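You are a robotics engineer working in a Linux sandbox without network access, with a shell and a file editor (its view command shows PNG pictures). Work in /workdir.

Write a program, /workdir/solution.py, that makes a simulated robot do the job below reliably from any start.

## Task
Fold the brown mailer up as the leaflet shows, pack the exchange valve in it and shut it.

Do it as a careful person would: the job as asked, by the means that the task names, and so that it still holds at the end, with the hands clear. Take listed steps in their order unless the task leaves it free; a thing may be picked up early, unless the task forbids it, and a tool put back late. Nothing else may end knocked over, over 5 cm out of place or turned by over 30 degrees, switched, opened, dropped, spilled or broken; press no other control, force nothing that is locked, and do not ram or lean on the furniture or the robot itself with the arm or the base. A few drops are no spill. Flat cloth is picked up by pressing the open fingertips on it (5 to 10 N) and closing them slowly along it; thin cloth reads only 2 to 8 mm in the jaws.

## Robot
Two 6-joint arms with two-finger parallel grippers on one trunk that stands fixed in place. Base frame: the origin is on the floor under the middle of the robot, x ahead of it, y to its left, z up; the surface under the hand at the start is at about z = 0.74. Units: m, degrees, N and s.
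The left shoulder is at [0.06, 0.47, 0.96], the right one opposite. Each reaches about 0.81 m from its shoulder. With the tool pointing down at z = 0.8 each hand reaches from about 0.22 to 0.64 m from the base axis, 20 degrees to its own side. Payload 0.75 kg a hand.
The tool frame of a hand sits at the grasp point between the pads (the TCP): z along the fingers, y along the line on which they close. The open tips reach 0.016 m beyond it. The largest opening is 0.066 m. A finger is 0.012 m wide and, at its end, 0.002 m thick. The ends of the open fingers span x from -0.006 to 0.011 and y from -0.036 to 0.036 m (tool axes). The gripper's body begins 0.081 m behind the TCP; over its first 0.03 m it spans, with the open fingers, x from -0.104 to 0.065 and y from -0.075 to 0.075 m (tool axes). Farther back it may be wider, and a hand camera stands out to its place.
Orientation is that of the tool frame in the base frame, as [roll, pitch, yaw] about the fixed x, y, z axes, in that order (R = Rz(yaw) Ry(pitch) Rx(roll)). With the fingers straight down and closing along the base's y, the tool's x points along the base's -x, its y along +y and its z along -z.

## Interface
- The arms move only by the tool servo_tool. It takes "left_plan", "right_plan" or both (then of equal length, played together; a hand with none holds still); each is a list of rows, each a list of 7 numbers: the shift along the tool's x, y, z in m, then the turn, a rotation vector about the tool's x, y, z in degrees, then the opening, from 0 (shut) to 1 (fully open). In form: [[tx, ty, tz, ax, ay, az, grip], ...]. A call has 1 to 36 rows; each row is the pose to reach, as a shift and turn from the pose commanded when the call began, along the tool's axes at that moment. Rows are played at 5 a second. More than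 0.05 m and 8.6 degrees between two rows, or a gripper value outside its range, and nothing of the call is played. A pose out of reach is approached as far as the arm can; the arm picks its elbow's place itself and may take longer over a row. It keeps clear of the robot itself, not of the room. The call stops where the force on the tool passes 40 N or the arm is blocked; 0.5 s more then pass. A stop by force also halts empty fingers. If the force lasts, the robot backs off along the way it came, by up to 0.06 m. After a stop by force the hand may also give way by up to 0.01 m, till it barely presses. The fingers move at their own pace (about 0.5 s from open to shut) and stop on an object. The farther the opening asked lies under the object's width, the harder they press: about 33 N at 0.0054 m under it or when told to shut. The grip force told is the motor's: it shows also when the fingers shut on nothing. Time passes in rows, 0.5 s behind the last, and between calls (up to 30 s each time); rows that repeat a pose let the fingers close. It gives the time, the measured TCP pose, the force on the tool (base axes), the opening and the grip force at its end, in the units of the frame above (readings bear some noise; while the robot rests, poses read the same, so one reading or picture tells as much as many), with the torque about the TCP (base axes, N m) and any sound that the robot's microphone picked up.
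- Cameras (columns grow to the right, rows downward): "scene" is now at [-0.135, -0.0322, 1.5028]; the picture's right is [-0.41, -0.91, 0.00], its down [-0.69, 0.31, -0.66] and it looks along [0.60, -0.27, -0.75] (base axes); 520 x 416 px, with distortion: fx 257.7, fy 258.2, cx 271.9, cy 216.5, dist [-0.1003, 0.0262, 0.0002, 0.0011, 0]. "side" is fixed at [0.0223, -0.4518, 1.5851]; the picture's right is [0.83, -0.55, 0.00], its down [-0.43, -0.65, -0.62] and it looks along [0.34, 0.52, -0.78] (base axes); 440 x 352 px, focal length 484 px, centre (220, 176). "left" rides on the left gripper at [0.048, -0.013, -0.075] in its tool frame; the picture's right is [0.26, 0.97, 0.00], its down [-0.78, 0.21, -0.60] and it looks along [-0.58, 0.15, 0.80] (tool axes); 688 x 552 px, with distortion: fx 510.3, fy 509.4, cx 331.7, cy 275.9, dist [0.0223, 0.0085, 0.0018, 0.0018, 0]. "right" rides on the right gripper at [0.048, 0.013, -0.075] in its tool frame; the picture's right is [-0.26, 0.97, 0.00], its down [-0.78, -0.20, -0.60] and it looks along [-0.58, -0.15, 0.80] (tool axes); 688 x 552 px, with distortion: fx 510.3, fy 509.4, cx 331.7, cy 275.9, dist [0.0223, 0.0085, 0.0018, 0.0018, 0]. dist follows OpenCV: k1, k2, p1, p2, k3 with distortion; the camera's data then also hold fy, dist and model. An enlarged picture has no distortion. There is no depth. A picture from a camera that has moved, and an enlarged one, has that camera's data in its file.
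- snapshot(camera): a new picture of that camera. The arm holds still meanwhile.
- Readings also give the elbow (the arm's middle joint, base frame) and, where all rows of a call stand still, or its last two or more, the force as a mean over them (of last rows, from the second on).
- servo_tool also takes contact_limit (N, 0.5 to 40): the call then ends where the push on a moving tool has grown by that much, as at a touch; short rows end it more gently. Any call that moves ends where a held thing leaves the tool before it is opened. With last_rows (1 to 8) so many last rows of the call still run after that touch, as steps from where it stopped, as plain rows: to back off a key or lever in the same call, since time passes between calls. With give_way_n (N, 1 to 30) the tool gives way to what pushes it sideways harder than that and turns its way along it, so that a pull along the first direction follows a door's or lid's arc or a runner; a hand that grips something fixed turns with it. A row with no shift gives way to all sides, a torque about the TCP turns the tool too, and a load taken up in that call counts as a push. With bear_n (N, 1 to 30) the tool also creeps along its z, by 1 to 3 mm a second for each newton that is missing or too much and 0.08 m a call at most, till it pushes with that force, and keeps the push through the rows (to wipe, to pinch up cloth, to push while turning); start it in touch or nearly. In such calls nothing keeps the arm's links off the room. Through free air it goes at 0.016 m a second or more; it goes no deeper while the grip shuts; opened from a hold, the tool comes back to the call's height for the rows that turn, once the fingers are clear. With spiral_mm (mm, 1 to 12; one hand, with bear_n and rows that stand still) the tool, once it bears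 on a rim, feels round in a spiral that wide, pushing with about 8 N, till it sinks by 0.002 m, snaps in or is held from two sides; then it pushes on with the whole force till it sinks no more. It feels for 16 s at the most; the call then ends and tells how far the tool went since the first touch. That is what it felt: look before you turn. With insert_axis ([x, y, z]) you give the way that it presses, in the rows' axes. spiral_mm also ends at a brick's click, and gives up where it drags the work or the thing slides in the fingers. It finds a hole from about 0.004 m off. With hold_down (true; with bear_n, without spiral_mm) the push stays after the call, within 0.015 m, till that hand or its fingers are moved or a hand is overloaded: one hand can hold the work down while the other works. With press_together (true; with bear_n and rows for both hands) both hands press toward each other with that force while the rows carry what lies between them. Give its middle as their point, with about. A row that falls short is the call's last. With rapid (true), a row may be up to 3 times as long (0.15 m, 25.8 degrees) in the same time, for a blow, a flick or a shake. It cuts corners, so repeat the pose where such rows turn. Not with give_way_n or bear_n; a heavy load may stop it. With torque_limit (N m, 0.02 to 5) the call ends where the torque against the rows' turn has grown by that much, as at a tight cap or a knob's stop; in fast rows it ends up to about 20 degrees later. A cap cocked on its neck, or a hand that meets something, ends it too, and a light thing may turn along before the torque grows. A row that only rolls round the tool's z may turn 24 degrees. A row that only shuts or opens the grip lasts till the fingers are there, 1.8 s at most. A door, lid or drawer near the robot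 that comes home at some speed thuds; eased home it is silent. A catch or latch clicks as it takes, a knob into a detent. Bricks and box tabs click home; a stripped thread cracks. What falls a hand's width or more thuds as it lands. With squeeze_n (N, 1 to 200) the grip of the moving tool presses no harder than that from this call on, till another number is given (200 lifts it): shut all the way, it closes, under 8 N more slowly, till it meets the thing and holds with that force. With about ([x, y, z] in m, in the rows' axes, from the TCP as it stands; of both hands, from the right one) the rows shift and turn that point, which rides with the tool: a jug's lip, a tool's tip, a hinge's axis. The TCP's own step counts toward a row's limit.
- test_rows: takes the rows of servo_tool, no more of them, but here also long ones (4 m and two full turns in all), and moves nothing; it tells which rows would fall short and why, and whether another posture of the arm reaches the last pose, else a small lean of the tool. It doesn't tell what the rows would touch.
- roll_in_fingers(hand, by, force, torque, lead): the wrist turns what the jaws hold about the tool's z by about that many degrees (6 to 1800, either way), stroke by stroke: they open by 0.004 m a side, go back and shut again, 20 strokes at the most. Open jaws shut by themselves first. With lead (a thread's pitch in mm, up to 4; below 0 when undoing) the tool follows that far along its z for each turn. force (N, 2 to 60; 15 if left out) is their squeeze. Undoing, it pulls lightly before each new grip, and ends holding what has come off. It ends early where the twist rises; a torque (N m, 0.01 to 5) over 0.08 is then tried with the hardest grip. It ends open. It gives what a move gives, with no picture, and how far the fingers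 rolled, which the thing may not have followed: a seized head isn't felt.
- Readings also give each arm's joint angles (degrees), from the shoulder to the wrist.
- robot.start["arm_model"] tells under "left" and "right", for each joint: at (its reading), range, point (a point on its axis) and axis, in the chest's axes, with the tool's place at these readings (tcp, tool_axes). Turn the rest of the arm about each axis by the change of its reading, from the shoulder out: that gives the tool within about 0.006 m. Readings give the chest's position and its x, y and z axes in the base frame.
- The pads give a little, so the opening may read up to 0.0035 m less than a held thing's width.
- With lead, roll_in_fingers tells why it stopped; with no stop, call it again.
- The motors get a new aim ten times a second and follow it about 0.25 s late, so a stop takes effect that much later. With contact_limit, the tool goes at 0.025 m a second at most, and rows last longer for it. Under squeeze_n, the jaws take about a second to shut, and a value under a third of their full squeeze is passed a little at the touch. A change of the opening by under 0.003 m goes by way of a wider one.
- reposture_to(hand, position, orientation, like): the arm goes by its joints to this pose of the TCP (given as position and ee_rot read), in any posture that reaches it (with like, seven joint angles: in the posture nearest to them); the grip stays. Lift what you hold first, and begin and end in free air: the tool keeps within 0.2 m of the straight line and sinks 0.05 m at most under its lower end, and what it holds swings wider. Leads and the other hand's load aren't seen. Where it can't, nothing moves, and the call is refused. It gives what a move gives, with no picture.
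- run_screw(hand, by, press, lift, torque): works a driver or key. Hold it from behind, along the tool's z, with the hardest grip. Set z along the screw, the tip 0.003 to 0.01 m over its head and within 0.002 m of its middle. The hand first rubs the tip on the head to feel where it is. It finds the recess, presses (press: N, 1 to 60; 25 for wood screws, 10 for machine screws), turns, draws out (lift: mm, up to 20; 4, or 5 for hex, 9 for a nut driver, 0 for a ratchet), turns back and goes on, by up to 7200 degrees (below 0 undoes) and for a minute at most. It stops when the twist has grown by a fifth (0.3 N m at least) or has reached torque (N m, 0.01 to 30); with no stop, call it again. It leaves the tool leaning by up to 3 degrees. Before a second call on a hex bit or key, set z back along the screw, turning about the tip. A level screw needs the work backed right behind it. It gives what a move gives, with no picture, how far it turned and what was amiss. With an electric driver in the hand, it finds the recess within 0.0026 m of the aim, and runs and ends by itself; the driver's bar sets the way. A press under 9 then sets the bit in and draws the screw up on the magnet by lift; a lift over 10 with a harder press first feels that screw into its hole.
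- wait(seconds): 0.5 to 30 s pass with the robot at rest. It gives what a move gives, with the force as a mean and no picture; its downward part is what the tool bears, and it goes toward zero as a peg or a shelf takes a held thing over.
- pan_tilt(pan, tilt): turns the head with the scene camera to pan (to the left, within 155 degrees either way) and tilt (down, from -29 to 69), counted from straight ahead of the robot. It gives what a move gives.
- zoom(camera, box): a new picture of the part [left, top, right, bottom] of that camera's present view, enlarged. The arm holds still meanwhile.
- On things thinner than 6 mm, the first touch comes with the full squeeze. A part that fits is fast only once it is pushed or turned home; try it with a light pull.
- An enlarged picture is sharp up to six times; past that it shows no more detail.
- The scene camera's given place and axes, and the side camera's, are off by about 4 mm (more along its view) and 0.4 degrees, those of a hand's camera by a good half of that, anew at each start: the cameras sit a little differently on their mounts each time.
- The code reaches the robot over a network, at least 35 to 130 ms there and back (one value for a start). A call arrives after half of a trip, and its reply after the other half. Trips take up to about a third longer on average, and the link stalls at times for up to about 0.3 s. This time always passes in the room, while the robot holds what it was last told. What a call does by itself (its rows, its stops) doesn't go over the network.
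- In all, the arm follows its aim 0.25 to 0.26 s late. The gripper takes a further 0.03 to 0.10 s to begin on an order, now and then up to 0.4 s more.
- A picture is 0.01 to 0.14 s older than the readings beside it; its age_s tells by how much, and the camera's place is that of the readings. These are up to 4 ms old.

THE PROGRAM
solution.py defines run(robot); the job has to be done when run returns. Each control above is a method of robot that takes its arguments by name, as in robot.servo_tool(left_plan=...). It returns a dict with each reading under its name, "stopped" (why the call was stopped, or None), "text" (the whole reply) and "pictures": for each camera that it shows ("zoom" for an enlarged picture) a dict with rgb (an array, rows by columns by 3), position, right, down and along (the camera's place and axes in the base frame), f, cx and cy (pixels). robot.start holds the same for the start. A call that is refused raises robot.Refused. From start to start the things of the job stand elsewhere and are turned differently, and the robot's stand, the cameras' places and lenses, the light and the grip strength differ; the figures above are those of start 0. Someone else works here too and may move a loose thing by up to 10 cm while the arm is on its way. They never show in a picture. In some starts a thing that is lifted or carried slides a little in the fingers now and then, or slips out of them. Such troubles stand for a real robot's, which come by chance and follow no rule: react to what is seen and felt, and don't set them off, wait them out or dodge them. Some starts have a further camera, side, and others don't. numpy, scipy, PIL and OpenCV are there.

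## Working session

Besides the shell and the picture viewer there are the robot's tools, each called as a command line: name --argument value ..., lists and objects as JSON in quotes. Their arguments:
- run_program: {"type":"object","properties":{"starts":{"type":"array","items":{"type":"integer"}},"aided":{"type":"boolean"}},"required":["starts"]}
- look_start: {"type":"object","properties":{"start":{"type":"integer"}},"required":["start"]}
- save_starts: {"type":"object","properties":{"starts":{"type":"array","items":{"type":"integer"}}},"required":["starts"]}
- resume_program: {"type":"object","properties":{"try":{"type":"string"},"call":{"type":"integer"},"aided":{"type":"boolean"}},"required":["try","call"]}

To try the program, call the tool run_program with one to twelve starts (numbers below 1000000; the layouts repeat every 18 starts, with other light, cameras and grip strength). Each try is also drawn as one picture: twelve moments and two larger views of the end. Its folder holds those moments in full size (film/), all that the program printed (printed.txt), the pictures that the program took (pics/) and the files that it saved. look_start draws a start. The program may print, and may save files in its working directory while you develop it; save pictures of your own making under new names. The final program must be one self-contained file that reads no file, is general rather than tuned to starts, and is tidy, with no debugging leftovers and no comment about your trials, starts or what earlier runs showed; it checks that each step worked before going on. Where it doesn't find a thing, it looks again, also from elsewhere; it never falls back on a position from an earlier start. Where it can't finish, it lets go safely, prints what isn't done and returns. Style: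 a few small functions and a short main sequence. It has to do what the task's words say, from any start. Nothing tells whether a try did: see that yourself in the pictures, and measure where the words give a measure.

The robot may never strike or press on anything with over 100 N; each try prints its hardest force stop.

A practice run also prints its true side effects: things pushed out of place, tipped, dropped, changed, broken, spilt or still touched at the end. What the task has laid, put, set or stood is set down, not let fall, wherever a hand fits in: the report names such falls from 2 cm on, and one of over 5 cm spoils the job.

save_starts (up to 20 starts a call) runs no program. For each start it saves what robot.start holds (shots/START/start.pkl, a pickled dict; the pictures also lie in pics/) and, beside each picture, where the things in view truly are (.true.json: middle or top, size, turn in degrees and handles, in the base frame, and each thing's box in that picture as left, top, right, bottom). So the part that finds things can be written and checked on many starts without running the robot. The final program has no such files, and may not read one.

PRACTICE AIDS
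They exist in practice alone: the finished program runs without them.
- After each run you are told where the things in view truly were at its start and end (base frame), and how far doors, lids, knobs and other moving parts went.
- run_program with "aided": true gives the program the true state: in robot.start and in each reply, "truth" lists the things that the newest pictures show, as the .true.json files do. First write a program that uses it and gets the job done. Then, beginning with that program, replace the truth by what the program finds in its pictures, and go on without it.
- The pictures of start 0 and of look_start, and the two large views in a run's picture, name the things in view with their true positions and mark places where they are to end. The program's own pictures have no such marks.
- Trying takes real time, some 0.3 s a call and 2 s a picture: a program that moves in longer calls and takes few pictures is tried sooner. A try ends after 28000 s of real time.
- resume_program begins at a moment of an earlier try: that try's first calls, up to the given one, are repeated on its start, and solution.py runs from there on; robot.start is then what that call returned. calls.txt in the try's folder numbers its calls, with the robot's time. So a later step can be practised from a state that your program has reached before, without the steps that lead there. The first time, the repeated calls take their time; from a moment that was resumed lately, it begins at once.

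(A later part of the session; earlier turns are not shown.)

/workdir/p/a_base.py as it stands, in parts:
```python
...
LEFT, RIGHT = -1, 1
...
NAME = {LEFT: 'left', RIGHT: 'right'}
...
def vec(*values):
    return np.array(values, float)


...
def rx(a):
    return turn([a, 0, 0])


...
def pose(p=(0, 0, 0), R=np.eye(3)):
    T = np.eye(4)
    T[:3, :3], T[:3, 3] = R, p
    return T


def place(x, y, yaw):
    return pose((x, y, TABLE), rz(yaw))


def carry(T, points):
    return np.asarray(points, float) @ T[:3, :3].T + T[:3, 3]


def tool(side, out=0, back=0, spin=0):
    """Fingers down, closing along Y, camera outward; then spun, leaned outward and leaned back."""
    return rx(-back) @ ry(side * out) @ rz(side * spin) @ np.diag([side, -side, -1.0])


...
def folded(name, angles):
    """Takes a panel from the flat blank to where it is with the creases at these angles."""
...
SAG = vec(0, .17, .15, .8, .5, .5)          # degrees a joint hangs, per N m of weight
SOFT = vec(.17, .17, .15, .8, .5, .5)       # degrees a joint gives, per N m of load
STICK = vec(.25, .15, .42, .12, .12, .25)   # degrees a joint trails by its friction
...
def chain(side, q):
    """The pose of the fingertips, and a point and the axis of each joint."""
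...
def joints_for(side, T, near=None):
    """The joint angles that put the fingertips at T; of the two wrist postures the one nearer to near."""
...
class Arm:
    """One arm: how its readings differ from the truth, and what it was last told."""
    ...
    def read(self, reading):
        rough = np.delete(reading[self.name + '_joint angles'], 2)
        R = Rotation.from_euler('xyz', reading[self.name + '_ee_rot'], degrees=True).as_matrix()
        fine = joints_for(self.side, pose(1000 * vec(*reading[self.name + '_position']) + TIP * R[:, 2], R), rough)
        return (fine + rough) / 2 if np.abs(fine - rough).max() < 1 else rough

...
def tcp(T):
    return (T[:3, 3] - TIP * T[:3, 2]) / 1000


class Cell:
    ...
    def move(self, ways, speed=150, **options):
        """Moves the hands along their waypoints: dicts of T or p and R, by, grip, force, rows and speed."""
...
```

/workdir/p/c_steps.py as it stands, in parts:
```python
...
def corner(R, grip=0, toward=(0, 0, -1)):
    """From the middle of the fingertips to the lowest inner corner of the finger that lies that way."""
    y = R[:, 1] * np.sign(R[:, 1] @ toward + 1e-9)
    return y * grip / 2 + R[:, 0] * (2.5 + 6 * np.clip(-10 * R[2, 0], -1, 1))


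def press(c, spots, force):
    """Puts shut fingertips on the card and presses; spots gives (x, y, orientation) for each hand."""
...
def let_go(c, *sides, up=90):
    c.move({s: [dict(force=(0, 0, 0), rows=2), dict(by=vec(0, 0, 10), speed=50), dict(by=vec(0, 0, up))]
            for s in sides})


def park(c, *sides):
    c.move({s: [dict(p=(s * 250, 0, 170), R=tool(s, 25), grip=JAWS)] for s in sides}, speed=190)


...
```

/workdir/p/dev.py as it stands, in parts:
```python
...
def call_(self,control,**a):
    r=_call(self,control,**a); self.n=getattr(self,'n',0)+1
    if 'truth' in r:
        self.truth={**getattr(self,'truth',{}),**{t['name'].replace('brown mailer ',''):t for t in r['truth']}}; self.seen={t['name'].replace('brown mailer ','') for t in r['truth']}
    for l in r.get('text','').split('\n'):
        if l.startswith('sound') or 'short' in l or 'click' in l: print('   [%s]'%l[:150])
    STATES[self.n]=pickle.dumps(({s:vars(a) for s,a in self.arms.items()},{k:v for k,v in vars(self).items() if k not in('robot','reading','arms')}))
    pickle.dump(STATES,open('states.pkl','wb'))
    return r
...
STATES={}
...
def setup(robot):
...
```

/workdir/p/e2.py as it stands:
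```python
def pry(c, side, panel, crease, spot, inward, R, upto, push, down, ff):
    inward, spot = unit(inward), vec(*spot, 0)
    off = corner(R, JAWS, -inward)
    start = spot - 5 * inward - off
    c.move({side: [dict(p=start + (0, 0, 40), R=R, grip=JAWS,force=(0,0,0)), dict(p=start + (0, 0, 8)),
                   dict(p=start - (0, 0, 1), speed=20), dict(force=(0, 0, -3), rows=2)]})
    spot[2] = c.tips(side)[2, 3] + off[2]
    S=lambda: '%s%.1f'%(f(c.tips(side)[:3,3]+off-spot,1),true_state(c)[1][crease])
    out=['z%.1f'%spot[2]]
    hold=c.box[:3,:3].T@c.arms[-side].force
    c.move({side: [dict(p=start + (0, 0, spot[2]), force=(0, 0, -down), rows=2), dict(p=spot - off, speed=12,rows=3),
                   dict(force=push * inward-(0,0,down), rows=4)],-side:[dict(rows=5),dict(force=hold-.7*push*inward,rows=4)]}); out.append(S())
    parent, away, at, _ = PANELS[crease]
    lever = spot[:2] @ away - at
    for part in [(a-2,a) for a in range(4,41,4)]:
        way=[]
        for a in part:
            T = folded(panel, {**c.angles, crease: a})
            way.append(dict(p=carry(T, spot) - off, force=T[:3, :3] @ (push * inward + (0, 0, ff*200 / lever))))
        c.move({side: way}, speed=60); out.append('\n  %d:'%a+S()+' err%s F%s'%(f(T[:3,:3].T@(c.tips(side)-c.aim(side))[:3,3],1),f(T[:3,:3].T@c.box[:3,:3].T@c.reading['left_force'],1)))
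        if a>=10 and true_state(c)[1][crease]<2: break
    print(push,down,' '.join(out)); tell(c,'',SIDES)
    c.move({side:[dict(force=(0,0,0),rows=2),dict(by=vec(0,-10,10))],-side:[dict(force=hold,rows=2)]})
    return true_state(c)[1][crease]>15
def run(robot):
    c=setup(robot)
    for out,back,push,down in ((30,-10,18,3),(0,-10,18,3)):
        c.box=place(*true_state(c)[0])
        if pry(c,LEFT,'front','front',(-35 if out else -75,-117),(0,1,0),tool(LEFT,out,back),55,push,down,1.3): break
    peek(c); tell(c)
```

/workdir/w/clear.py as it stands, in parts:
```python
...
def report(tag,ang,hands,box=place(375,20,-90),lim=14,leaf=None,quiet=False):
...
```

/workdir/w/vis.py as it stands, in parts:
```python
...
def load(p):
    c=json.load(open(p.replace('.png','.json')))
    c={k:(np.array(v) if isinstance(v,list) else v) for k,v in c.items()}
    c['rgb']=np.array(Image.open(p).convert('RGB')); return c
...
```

```bash
cd /workdir; ls runs/*/log.pkl; cat > w/t2.py <<'EOF'
import sys,pickle,glob; sys.path.insert(0,'/workdir/p')
from a_base import *
np.set_printoptions(precision=3,suppress=True,linewidth=160)
def weight(side,q):
    T, points, axes = chain(side, q)
    masses = ((1, .8, points[1:3].mean(0)), (2, .7, points[2:4].mean(0)),(5, .85, points[3] + 75 * T[:3, 2] - 10 * T[:3, 0]))
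    return sum(np.cross(axes, at - points)[:, 2] * -9.81e-3 * kg * (np.arange(6) <= last) for last, kg, at in masses)
for fn in sorted(glob.glob('runs/*/log.pkl')):
    E=[];Tq=[];G=[]
    for n,k,r in pickle.load(open(fn,'rb')):
        if n!='reposture_to': continue
        s=LEFT if k['hand']=='left' else RIGHT; h=k['hand']
        a=Arm(s,r); q=a.q; R=Rotation.from_euler('xyz',k['orientation'],degrees=True).as_matrix()
        qc=joints_for(s,pose(1000*vec(*k['position'])+16*R[:,2],R),q)
        T,pts,ax=chain(s,q); tau=np.cross(ax,(tcp(T)-pts/1000))@r[h+'_force']+ax@r[h+'_torque']
        E.append(qc-q);Tq.append(tau);G.append(weight(s,q))
    E,Tq,G=map(np.array,(E,Tq,G))
    if len(E)<15: continue
    print(fn,len(E))
    for j in range(6):
        X=np.c_[E[:,j],G[:,j]]; b=np.linalg.lstsq(X,-Tq[:,j],rcond=None)[0]
        print('  ',j,'deg/Nm %.3f'%(1/b[0]),'g',round(b[1],2),'res',np.std(X@b+Tq[:,j]).round(3),'tau',np.std(Tq[:,j]).round(2))
EOF
python w/t2.py
```

```text
runs/005_start4/log.pkl
runs/006_start4/log.pkl
runs/006_start9/log.pkl
runs/007_start11/log.pkl
runs/007_start4/log.pkl
runs/008_start4/log.pkl
runs/009_start4/log.pkl
runs/010_start4/log.pkl
runs/006_start4/log.pkl 48
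   0 deg/Nm 3.876 g 0.0 res 0.375 tau 0.38
   1 deg/Nm 37.300 g -0.05 res 0.451 tau 0.48
   2 deg/Nm 0.569 g 0.19 res 0.417 tau 1.14
   3 deg/Nm 104.651 g -0.13 res 0.128 tau 0.13
   4 deg/Nm -0.542 g -2.24 res 0.656 tau 0.77
   5 deg/Nm 11.849 g 0.34 res 0.03 tau 0.05
runs/006_start9/log.pkl 48
   0 deg/Nm 50.204 g 0.0 res 0.384 tau 0.38
   1 deg/Nm 24.492 g -0.03 res 0.472 tau 0.49
   2 deg/Nm 0.562 g 0.22 res 0.459 tau 1.18
   3 deg/Nm -52.443 g -0.02 res 0.121 tau 0.12
   4 deg/Nm -0.725 g -1.18 res 0.773 tau 0.84
   5 deg/Nm 18.988 g 0.39 res 0.035 tau 0.04
runs/007_start11/log.pkl 30
   0 deg/Nm -4.299 g 0.0 res 0.332 tau 0.34
   1 deg/Nm 7.137 g 0.02 res 0.22 tau 0.24
   2 deg/Nm 0.569 g 0.24 res 0.295 tau 0.91
   3 deg/Nm 6.321 g 0.16 res 0.152 tau 0.16
   4 deg/Nm -155.102 g -0.28 res 0.613 tau 0.61
   5 deg/Nm 13.544 g -0.05 res 0.035 tau 0.05
runs/007_start4/log.pkl 30
   0 deg/Nm -3.875 g 0.0 res 0.339 tau 0.35
   1 deg/Nm -854.490 g -0.02 res 0.304 tau 0.32
   2 deg/Nm 0.538 g 0.22 res 0.435 tau 1.08
   3 deg/Nm 5.764 g 0.01 res 0.158 tau 0.17
   4 deg/Nm 1.636 g -0.03 res 0.662 tau 0.67
   5 deg/Nm 14.102 g 0.15 res 0.032 tau 0.04
```

```bash
cd /workdir; python - <<'EOF'
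s=open('p/dev.py').read()
s=s.replace("    pickle.dump(STATES,","    STATES[self.n,'r']={k:v for k,v in r.items() if k not in('pictures','truth','text')}\n    pickle.dump(STATES,")
open('p/dev.py','w').write(s)
EOF
cat > p/e3.py <<'EOF'
def run(robot):
    c=setup(robot)
    for s,x,y,R in ((LEFT,-280,50,tool(LEFT,10,0,0)),(LEFT,-150,260,tool(LEFT,40,0,90)),(RIGHT,290,-40,tool(RIGHT,35,0,0)),(RIGHT,0,0,tool(RIGHT,30,0,90))):
        press(c,{s:(x,y,R)},10)
        for F in ((0,0,-20),(0,0,-30),(0,8,-30),(0,16,-30),(0,24,-30),(0,8,-30),(0,-8,-30),(0,-16,-30),(0,-24,-30),(0,0,-30),(8,0,-30),(16,0,-30),(0,0,-30),(-8,0,-30),(-16,0,-30),(0,0,-30),(0,0,-15)):
            c.move({s:[dict(force=F,rows=3),dict(rows=2)]})
        let_go(c,s); park(c,s)
EOF
./mk p/e3.py
```

```text
(no output)
```

run_program --starts '[4]' --aided true

```text
start 4: the program crashed; ended at 120 s after 71 calls; force stops 1, the hardest at 40 N; side effects: none; picture: runs/021_start4/film.png
truly, at the start (base frame, m): brown mailer middle [0.32, 0.021, 0.741], turned -83.0 degrees; exchange valve middle [0.491, -0.175, 0.763], turned 6.0 degrees; brown mailer inside top [0.324, 0.021, 0.743], turned -83.0 degrees; brown mailer right wall top middle [0.339, -0.138, 0.741], turned to 0.0 degrees (shut 90.0, open 0.0); brown mailer right inner wall middle [0.342, -0.17, 0.741], turned to 0.0 degrees (shut 90.0, open 0.0); brown mailer right outer wall middle [0.335, -0.106, 0.741], turned to -0.0 degrees (shut 90.0, open 0.0); brown mailer right front ear middle [0.248, -0.109, 0.741], turned to -0.0 degrees (shut 90.0, open 0.0); brown mailer left outer wall middle [0.306, 0.148, 0.741], turned to -0.0 degrees (shut 90.0, open 0.0); brown mailer left back ear middle [0.393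, 0.151, 0.741], turned to 0.0 degrees (shut 90.0, open 0.0); brown mailer left wall top middle [0.302, 0.18, 0.741], turned to 0.0 degrees (shut 90.0, open 0.0); brown mailer right back ear middle [0.42, -0.09, 0.741], turned to 0.0 degrees (shut 90.0, open 0.0); brown mailer left inner wall middle [0.299, 0.211, 0.741], turned to 0.0 degrees (shut 90.0, open 0.0); brown mailer left front ear middle [0.221, 0.131, 0.741], turned to -0.0 degrees (shut 90.0, open 0.0); brown mailer back wall middle [0.408, 0.031, 0.741], turned to -0.0 degrees (shut 90.0, open 0.0); brown mailer front wall middle [0.233, 0.011, 0.741], turned to 0.0 degrees (shut 90.0, open 0.0); brown mailer left lid wing middle [0.483, 0.148, 0.741], turned to 0.0 degrees (shut 90.0, open 0.0)
truly, at the end (base frame, m): brown mailer middle [0.325, 0.022, 0.742], turned -84.0 degrees; exchange valve middle [0.491, -0.175, 0.763], turned 6.0 degrees; brown mailer inside top [0.329, 0.023, 0.743], turned -84.0 degrees; brown mailer front wall middle [0.238, 0.012, 0.742], turned to 0.2 degrees (shut 90.0, open 0.0); brown mailer back wall middle [0.412, 0.032, 0.742], turned to 0.0 degrees (shut 90.0, open 0.0); brown mailer right outer wall middle [0.339, -0.105, 0.742], turned to 0.2 degrees (shut 90.0, open 0.0); brown mailer left outer wall middle [0.31, 0.149, 0.742], turned to 0.1 degrees (shut 90.0, open 0.0); brown mailer right front ear middle [0.252, -0.108, 0.742], turned to 0.0 degrees (shut 90.0, open 0.0); brown mailer right back ear middle [0.424, -0.088, 0.742], turned to 0.0 degrees (shut 90.0, open 0.0); brown mailer left front ear middle [0.225, 0.133, 0.742], turned to 0.0 degrees (shut 90.0, open 0.0); brown mailer left back ear middle [0.397, 0.152, 0.742], turned to 0.0 degrees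 (shut 90.0, open 0.0); brown mailer right wall top middle [0.343, -0.137, 0.742], turned to -0.0 degrees (shut 90.0, open 0.0); brown mailer left wall top middle [0.307, 0.181, 0.742], turned to -0.0 degrees (shut 90.0, open 0.0); brown mailer lid middle [0.498, 0.042, 0.742], turned to -0.0 degrees (shut 90.0, open 0.0); brown mailer right inner wall middle [0.346, -0.168, 0.742], turned to -0.0 degrees (shut 90.0, open 0.0); brown mailer left inner wall middle [0.303, 0.213, 0.742], turned to -0.0 degrees (shut 90.0, open 0.0)
truly, parts that move: brown mailer right wall top turns from 90 (shut) to 0 (open) degrees: 0 at the start, 0 to 0 on the way, -0 at the end; brown mailer right inner wall turns from 90 (shut) to 0 (open) degrees: 0 at the start, 0 to 0 on the way, -0 at the end; brown mailer right outer wall turns from 90 (shut) to 0 (open) degrees: -0 at the start, -0 to 0.2 on the way, 0.2 at the end; brown mailer right front ear turns from 90 (shut) to 0 (open) degrees: -0 at the start, -0 to -0 on the way, 0 at the end; brown mailer left outer wall turns from 90 (shut) to 0 (open) degrees: -0 at the start, -0 to 0.1 on the way, 0.1 at the end; brown mailer left back ear turns from 90 (shut) to 0 (open) degrees: 0 at the start, 0 to 0 on the way, 0 at the end; brown mailer left wall top turns from 90 (shut) to 0 (open) degrees: 0 at the start, 0 to 0 on the way, -0 at the end; brown mailer right back ear turns from 90 (shut) to 0 (open) degrees: 0 at the start, 0 to 0 on the way, 0 at the end
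4 start box [320.0, 21.0, -83.5] 
   [left hand out of reach, approached as far as the arm can: row 13 (row 13: joint 6 at its end (1 is at the shoulder); short by 0.006 m and 2.0 degrees)]
   [left hand out of reach, approached as far as the arm can: row 2 (row 2: joint 6 at its end (1 is at the shoulder); short by 0.005 m and 1.0 degrees)]
Traceback (most recent call last):
  File "solution.py", line 374, in run
    c.move({s:[dict(force=F,rows=3),dict(rows=2)]})
    ~~~~~~^^^^^^^^^^^^^^^^^^^^^^^^^^^^^^^^^^^^^^^^^
  File "solution.py", line 279, in move
    raise Trouble(f'a move was stopped ({stopped})')
<run_path>.Trouble: a move was stopped (stopped in row 4 (right hand): the force on the tool passed its limit at 40 N (the readings are from after the stop); the commanded pose is now the measured one)
```

```bash
cd /workdir; cat > w/t2.py <<'EOF'
import sys,pickle,glob; sys.path.insert(0,'/workdir/p')
from a_base import *
np.set_printoptions(precision=2,suppress=True,linewidth=160)
S=pickle.load(open('runs/021_start4/states.pkl','rb'))
for s,n0 in ((LEFT,5),(LEFT,25),(RIGHT,45)):
    E=[];Tq=[];L=[]
    for n in range(n0,n0+18):
        arms,rest=pickle.loads(S[n]); r=S[n,'r']; a=Arm(s,r); q=a.q; h=NAME[s]
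        qc=joints_for(s,arms[s]['told'],q)
        T,pts,ax=chain(s,q); tau=np.cross(ax,(tcp(T)-pts/1000))@r[h+'_force']+ax@r[h+'_torque']
        E.append(qc-q);Tq.append(-tau); B=rest['box'][:3,:3]
        L.append(np.r_[B.T@arms[s]['force'],-B.T@r[h+'_force'],B.T@(T-chain(s,arms[s]['q'])[0])[:3,3]])
    E,Tq=map(np.array,(E,Tq)); print(s,q)
    if s==RIGHT or n0==5: print(np.array(L)[[0,2,4,5,8,9,12,15,17]].round(0))
    for j in range(6):
        X=np.c_[Tq[:,j],np.ones(len(E))]; b=np.linalg.lstsq(X,E[:,j],rcond=None)[0]
        print('  ',j,'deg/Nm %.3f'%b[0],'c',round(b[1],2),'res',np.std(X@b-E[:,j]).round(3),'tau sd',np.std(Tq[:,j]).round(2))
EOF
python w/t2.py
```

```text
-1 [ 22.76  22.04 128.46  26.1   29.56 -75.47]
[[  0.   0. -10.   1.  -1.  -9.  -0.  -1.  -1.]
 [  0.   0. -30.   1.   2. -24.  -1.  -1.  -2.]
 [ -0.  16. -30.   6.   9. -28.  -0.  -1.  -2.]
 [ -0.  24. -30.   6.  15. -24.  -0.  -1.  -2.]
 [  0. -16. -30.  -3.  -8. -22.  -1.  -2.  -2.]
 [  0. -24. -30.  -3. -14. -25.  -1.  -1.  -1.]
 [ 16.  -0. -30.   8.   2. -22.  -1.  -1.  -2.]
 [-16.   0. -30.  -5.   0. -24.  -1.  -1.  -2.]
 [  0.   0. -15.   0.  -2. -14.  -1.  -1.  -2.]]
   0 deg/Nm 0.645 c -0.03 res 0.213 tau sd 0.8
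   1 deg/Nm 0.244 c -0.64 res 0.126 tau sd 1.9
   2 deg/Nm 0.221 c -0.05 res 0.147 tau sd 3.05
   3 deg/Nm 0.929 c 0.25 res 0.156 tau sd 0.28
   4 deg/Nm 0.688 c 0.12 res 0.157 tau sd 1.39
   5 deg/Nm 1.437 c -0.13 res 0.161 tau sd 0.1
-1 [  13.     38.55   82.79   51.25   56.2  -174.01]
   0 deg/Nm -0.124 c -0.79 res 0.192 tau sd 0.22
   1 deg/Nm 0.910 c 16.88 res 0.406 tau sd 0.35
   2 deg/Nm 0.131 c -9.76 res 0.585 tau sd 0.56
   3 deg/Nm 1.898 c 5.34 res 0.425 tau sd 0.18
   4 deg/Nm 0.002 c -3.42 res 0.198 tau sd 0.34
   5 deg/Nm -4.772 c 342.65 res 0.437 tau sd 0.04
1 [  16.77   24.86  136.24   73.35   35.72 -145.35]
[[  0.   0. -10.   0.   2.  -9.   0.  -0.  -2.]
 [  0.   0. -30.  -2.   4. -26.   0.   0.  -2.]
 [ -0.  16. -30.  -8.  15. -30.   1.   0.  -2.]
 [ -0.  24. -30.  -5.  19. -26.   1.   0.  -2.]
 [  0. -16. -30.   3.  -7. -20.   1.  -0.  -2.]
 [  0. -24. -30.   3. -12. -21.   1.  -1.  -2.]
 [ 16.  -0. -30.   3.   5. -30.   1.  -1.  -2.]
 [-16.   0. -30.  -6.   4. -20.   1.  -1.  -2.]
 [  0.   0. -15.  -2.   4. -14.   1.  -1.  -2.]]
   0 deg/Nm 0.536 c -0.04 res 0.213 tau sd 0.76
   1 deg/Nm 0.244 c -0.61 res 0.186 tau sd 1.72
   2 deg/Nm 0.234 c -0.12 res 0.082 tau sd 3.06
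   3 deg/Nm 1.013 c 0.24 res 0.254 tau sd 0.75
   4 deg/Nm 0.741 c 0.62 res 0.178 tau sd 0.91
   5 deg/Nm 1.990 c -0.14 res 0.331 tau sd 0.07
```

```bash
cd /workdir; python - <<'EOF'
s=open('p/a_base.py').read()
s=s.replace("SOFT = vec(.17, .17, .15, .8, .5, .5)       #","SOFT = vec(.53, .23, .215, 1, .7, 1.2)      #")
open('p/a_base.py','w').write(s)
s=open('p/e2.py').read()
s=s.replace("((30,-10,18,3),(0,-10,18,3))","((30,-10,12,2),(30,-10,18,2))").replace("range(4,41,4)","range(6,55,6)").replace("(a-2,a)","(a-3,a)").replace("push,down,1.3","push,down,1.2")
s=s.replace("    c=setup(robot)\n","    c=setup(robot)\n    c.move({RIGHT:[dict(force=(0,0,-20),rows=3)]})\n")
open('p/e2.py','w').write(s)
EOF
./mk p/e2.py 19 35
```

```text
(no output)
```

resume_program --try "019_start4" --call 35 --aided true

```text
start 4: the program ran to its end; ended at 105 s after 26 calls; force stops 0; side effects: mailer is still touched; picture: runs/022_start4/film.png
truly, at the start (base frame, m): brown mailer middle [0.32, 0.021, 0.741], turned -83.0 degrees; exchange valve middle [0.491, -0.175, 0.763], turned 6.0 degrees; brown mailer inside top [0.324, 0.021, 0.743], turned -83.0 degrees; brown mailer right wall top middle [0.339, -0.138, 0.741], turned to 0.0 degrees (shut 90.0, open 0.0); brown mailer right inner wall middle [0.342, -0.17, 0.741], turned to 0.0 degrees (shut 90.0, open 0.0); brown mailer right outer wall middle [0.335, -0.106, 0.741], turned to -0.0 degrees (shut 90.0, open 0.0); brown mailer right front ear middle [0.248, -0.109, 0.741], turned to -0.0 degrees (shut 90.0, open 0.0); brown mailer left outer wall middle [0.306, 0.148, 0.741], turned to -0.0 degrees (shut 90.0, open 0.0); brown mailer left back ear middle [0.393, 0.151, 0.741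], turned to 0.0 degrees (shut 90.0, open 0.0); brown mailer left wall top middle [0.302, 0.18, 0.741], turned to 0.0 degrees (shut 90.0, open 0.0); brown mailer right back ear middle [0.42, -0.09, 0.741], turned to 0.0 degrees (shut 90.0, open 0.0); brown mailer left inner wall middle [0.299, 0.211, 0.741], turned to 0.0 degrees (shut 90.0, open 0.0); brown mailer left front ear middle [0.221, 0.131, 0.741], turned to -0.0 degrees (shut 90.0, open 0.0); brown mailer back wall middle [0.408, 0.031, 0.741], turned to -0.0 degrees (shut 90.0, open 0.0); brown mailer front wall middle [0.233, 0.011, 0.741], turned to 0.0 degrees (shut 90.0, open 0.0); brown mailer left lid wing middle [0.483, 0.148, 0.741], turned to 0.0 degrees (shut 90.0, open 0.0)
truly, at the end (base frame, m): brown mailer middle [0.374, 0.033, 0.741], turned -91.0 degrees; exchange valve middle [0.494, -0.176, 0.763], turned 6.0 degrees; brown mailer inside top [0.378, 0.033, 0.743], turned -91.0 degrees; brown mailer front wall middle [0.291, 0.035, 0.757], turned to 33.6 degrees (shut 90.0, open 0.0); brown mailer back wall middle [0.458, 0.032, 0.756], turned to 30.2 degrees (shut 90.0, open 0.0); brown mailer left front ear middle [0.294, 0.156, 0.757], turned to 0.1 degrees (shut 90.0, open 0.0); brown mailer right outer wall middle [0.372, -0.094, 0.742], turned to 0.2 degrees (shut 90.0, open 0.0); brown mailer left outer wall middle [0.376, 0.161, 0.742], turned to 0.0 degrees (shut 90.0, open 0.0); brown mailer right front ear middle [0.29, -0.086, 0.757], turned to 0.0 degrees (shut 90.0, open 0.0); brown mailer right back ear middle [0.455, -0.089, 0.755], turned to 0.0 degrees (shut 90.0, open 0.0); brown mailer left back ear middle [0.459, 0.153, 0.755], turned to 0.0 degrees (shut 90.0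, open 0.0); brown mailer right wall top middle [0.371, -0.126, 0.742], turned to 0.5 degrees (shut 90.0, open 0.0); brown mailer left wall top middle [0.376, 0.193, 0.742], turned to 1.0 degrees (shut 90.0, open 0.0); brown mailer lid middle [0.533, 0.031, 0.799], turned to -0.7 degrees (shut 90.0, open 0.0); brown mailer right inner wall middle [0.371, -0.158, 0.742], turned to 0.2 degrees (shut 90.0, open 0.0); brown mailer left inner wall middle [0.377, 0.225, 0.742], turned to -0.0 degrees (shut 90.0, open 0.0)
truly, parts that move: brown mailer right wall top turns from 90 (shut) to 0 (open) degrees: 0 at the start, 0 to 0.6 on the way, 0.5 at the end; brown mailer right inner wall turns from 90 (shut) to 0 (open) degrees: 0 at the start, 0 to 0.2 on the way, 0.2 at the end; brown mailer right outer wall turns from 90 (shut) to 0 (open) degrees: -0 at the start, -0 to 0.2 on the way, 0.2 at the end; brown mailer right front ear turns from 90 (shut) to 0 (open) degrees: -0 at the start, -0 to -0 on the way, 0 at the end; brown mailer left outer wall turns from 90 (shut) to 0 (open) degrees: -0 at the start, -0 to -0 on the way, 0 at the end; brown mailer left back ear turns from 90 (shut) to 0 (open) degrees: 0 at the start, 0 to 0 on the way, 0 at the end; brown mailer left wall top turns from 90 (shut) to 0 (open) degrees: 0 at the start, 0 to 1.1 on the way, 1 at the end; brown mailer right back ear turns from 90 (shut) to 0 (open) degrees: 0 at the start, 0 to 0 on the way, 0 at the end
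12 2 z3.2 [0.0, 0.4, -0.6]0.0 
  6:[0.4, 0.6, 4.5]4.8 err[0.4, 0.3, -1.6] F[-1.4, -10.4, -4.9] 
  12:[0.2, 1.1, 10.0]10.7 err[0.2, -0.1, -2.1] F[-0.3, -10.2, -6.0] 
  18:[0.7, 1.7, 14.1]14.3 err[0.7, -0.4, -4.1] F[0.3, -7.8, -8.2] 
  24:[0.1, 3.5, 19.9]20.7 err[0.1, -0.6, -4.1] F[1.1, -7.6, -8.3] 
  30:[0.3, 5.5, 23.9]25.3 err[0.3, -0.3, -5.8] F[0.6, -7.8, -8.1] 
  36:[-12.5, 39.1, 35.7]7.7 err[-12.5, 20.8, 17.5] F[-0.4, 1.6, -0.5] 
  42:[-11.5, 39.4, 38.6]7.7 err[-11.5, 17.2, 15.8] F[0.8, 1.5, -1.5] 
  48:[-11.7, 42.2, 41.0]7.7 err[-11.7, 15.7, 15.1] F[0.7, 1.0, -1.3] 
  54:[-12.5, 44.6, 42.7]7.7 err[-12.5, 14.2, 13.6] F[0.0, 1.1, -2.1]
47  box [374.0, 34.0, -90.7] front=8 back=30 |l err[-12, 19, -4] F[0, -1, -2] w66.0 |r err[-2, -1, -1] F[1, 7, 22] w0.0
18 2 z3.3 [-0.5, 1.3, -0.8]7.6 
  6:[-0.1, 2.2, 5.0]13.3 err[-0.1, 1.8, -0.9] F[-6.0, -15.2, -2.6] 
  12:[0.6, 4.7, 12.2]20.9 err[0.6, 2.9, 0.8] F[-4.7, -14.0, -3.8] 
  18:[0.2, 7.2, 18.4]27.6 err[0.2, 3.4, 1.7] F[-0.8, -13.3, -4.3] 
  24:[-0.0, 10.7, 24.0]34.1 err[-0.0, 4.3, 2.6] F[-0.3, -11.8, -5.6] 
  30:[-0.1, 14.0, 29.0]40.0 err[-0.1, 4.5, 2.9] F[0.9, -11.0, -5.5] 
  36:[-0.6, 19.4, 34.5]48.3 err[-0.6, 5.4, 4.9] F[1.1, -10.3, -4.3] 
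  42:[-8.7, 33.4, 36.0]63.0 err[-8.7, 14.4, 9.8] F[2.1, -1.9, -4.7] 
  48:[-10.5, 36.7, 37.1]66.3 err[-10.5, 14.9, 8.4] F[0.9, -0.1, -5.4] 
  54:[-11.3, 39.1, 38.6]69.5 err[-11.3, 14.2, 6.6] F[1.9, 0.4, -4.9]
59  box [374.0, 33.0, -90.9] front=70 back=30 |l err[-11, 14, -8] F[2, -4, -3] w66.0 |r err[-1, 0, -1] F[-1, 11, 21] w0.0
61  box [374.0, 33.0, -90.9] front=34 back=30
```

```bash
cd /workdir; cat > w/t.py <<'EOF'
from clear import *
exec(open('/workdir/p/c_steps.py').read())
B=place(380,25,-90); L=LEFT
def fin(p,R,g,toward): return pose(p-corner(R,g,toward),R)
print('front')
for th in (0,90,120,150):
    a={'back':42,'front':th}; R=tool(LEFT,30,-10)
    p=carry(folded('front',a),(-45,-117,1.5) if th<60 else (-45,-103,0))
    report(th,a,{LEFT:(fin(p,R,66,(0,-1,0)),66),RIGHT:(pose((0,12,3),tool(RIGHT,30,5,90)),0)},B)
print('wing pinch')
for th in (42,70,95,120,148):
    a={'back':th,'front':88}; H={L:(folded(('wing',L),a)@pose((-102,197,1.5),rx(-90)@tool(L,70)),66 if th<50 else 3)}
    if th<100: H[RIGHT]=(pose((20,-22,3),tool(RIGHT,20,0,90)),0)
    report(th,a,H,B,leaf=610); print('     flip',joints_for(L,B@H[L][0],vec(0,0,0,-90,-90,0)).round())
print('front ear')
for e in (-15,45,90,120,150):
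    a={'back':88,'front':88,('front ear',L):e}
    report(e,a,{L:(pose(carry(folded(('front ear',L),a),(-135,-89,-8)),tool(L,20,0,90)),0),RIGHT:(pose((128,0,3),tool(RIGHT,30,0,90)),0)},B)
print('back ear')
for e,o,b in ((-15,50,0),(30,50,-5),(60,48,-10),(90,45,-15),(120,40,-20),(150,35,-25)):
  for sp in (90,0):
    a={'back':88,'front':88,('front ear',L):80,('back ear',L):e}
    report((e,sp),a,{L:(pose(carry(folded(('back ear',L),a),(-135,89,-8)),tool(L,o,b,sp)),0)},B)
EOF
cd w; python t.py
```

```text
front
0  ql[56, 30, 118, 79, 9, -113] qr[48, 52, 72, 36, 41, -155] | 
90  ql[49, 27, 110, 42, 18, -81] qr[48, 52, 72, 36, 41, -155] | HANDS 23 fing-rail
120  ql[47, 30, 106, 42, 20, -83] qr[48, 52, 72, 36, 41, -155] | HANDS 24 fing-rail
150  ql[45, 34, 103, 44, 21, -86] qr[48, 52, 72, 36, 41, -155] | r.fing-front 4, HANDS 27 fing-rail
wing pinch
42  ql[15, 64, 56, 78, 84, -70] qr[53, 46, 80, 19, 39, -140] | l.rail-leaf 3, l.mount-leaf 1
     flip [  15.   64.   56. -102.  -84.  110.]
70  ql[17, 43, 89, 82, 70, -107] qr[53, 46, 80, 19, 39, -140] | l.fing-Lwing 3
     flip [ 17.  43.  89. -98. -70.  73.]
95  ql[21, 30, 112, 95, 60, -145] qr[53, 46, 80, 19, 39, -140] | l.fing-Lwing 3, r.cam-lid 8, r.cam-Rwing 12
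     flip [ 21.  30. 112. -85. -60.  35.]
120  ql[27, 27, 130, 119, 60, 170] | l.fing-Lwing 3
     flip [ 27.  27. 130. -61. -60. -10.]
148  ql[35, 39, 139, 142, 78, 121] | l.fing-Lwing 3, l.rail-table 12
     flip [ 35.  39. 139. -38. -78. -59.]
front ear
-15  ql[45, 21, 123, 35, 25, -165] qr[39, 36, 105, 54, 29, 173] | 
45  ql[41, 25, 116, 32, 30, -166] qr[39, 36, 105, 54, 29, 173] | 
90  ql[42, 29, 108, 28, 33, -161] qr[39, 36, 105, 54, 29, 173] | 
120  ql[44, 30, 105, 26, 34, -157] qr[39, 36, 105, 54, 29, 173] | 
150  ql[47, 31, 103, 25, 33, -153] qr[39, 36, 105, 54, 29, 173] | l.fing-Lfront ear 4
back ear
(-15, 90)  ql[20, 41, 101, 76, 48, 141] | 
(-15, 0)  ql[20, 41, 101, 76, 48, -129] | 
(30, 90)  ql[22, 37, 112, 86, 44, 127] | 
(30, 0)  ql[22, 37, 112, 86, 44, -143] | 
(60, 90)  ql[26, 34, 117, 95, 38, 117] | 
(60, 0)  ql[26, 34, 117, 95, 38, -153] | 
(90, 90)  ql[32, 32, 119, 105, 31, 109] | 
(90, 0)  ql[32, 32, 119, 105, 31, -161] | 
(120, 90)  ql[38, 31, 118, 113, 22, 103] | l.cam-Lwing 6
(120, 0)  ql[38, 31, 118, 113, 22, -167] | l.rail-Lwing 0
(150, 90)  ql[43, 32, 114, 123, 13, 95] | l.cam-Lwing 0
(150, 0)  ql[43, 32, 114, 123, 13, -175] | l.rail-Lwing 0
```

```bash
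cd /workdir; cat > w/t.py <<'EOF'
from clear import *
B=place(380,25,-90); L=LEFT
for o,b,sp in ((58,0,0),(58,-10,0),(62,-5,15),(60,-15,15),(55,-20,20),(62,-20,0)):
  print(o,b,sp)
  for e in (-15,45,100,130,150):
    a={'back':88,'front':88,('front ear',L):0,('back ear',L):e}
    report(e,a,{L:(pose(carry(folded(('back ear',L),a),(-135,92,-6)),tool(L,o,b,sp)),0)},B,quiet=e not in(-15,150))
EOF
cd w; python t.py | tr '\n' ' ' | sed 's/ \([56][0-9] -\?[0-9]* [0-9]*\) -15/\n\1: -15/g'
```

```text
58 0 0 -15  ql[18, 44, 102, 84, 54, -139] |  45  |  100  |  130  | l.rail-Lwing 11 150  ql[29, 42, 106, 95, 48, -141] | l.fing-Lback ear 5, l.fing-Lwing 0, l.rail-Lwing 1, l.mount-Lwing 7, l.wrist-Lwing 6
58 -10 0: -15  ql[19, 42, 107, 93, 51, -155] |  45  |  100  |  130  | l.rail-Lwing 7 150  ql[31, 41, 110, 105, 45, -158] | l.rail-Lwing 0
62 -5 15: -15  ql[18, 45, 104, 91, 56, -165] |  45  |  100  |  130  | l.rail-Lwing 4 150  ql[29, 43, 108, 103, 51, -168] | l.fing-Lwing 4, l.rail-Lwing 0
60 -15 15: -15  ql[19, 42, 109, 99, 52, -179] |  45  |  100  |  130  | l.rail-Lfront ear 12, l.rail-Lwing 0 150  ql[31, 41, 112, 112, 47, 177] | l.rail-Lfront ear 12, l.rail-Lwing 0
55 -20 20: -15  ql[21, 39, 112, 103, 45, 170] |  45  |  100  |  130  | l.rail-Lfront ear 9, l.rail-Lwing 0 150  ql[33, 38, 114, 117, 40, 165] | l.rail-Lfront ear 7, l.rail-Lwing 0
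62 -20 0: -15  ql[19, 43, 110, 104, 54, -173] | l.cam-table 12 45  |  100  |  130  | l.rail-Lfront ear 8, l.rail-Lwing 10 150  ql[31, 42, 113, 117, 50, -178] | l.rail-Lfront ear 8, l.rail-Lwing 1 
```

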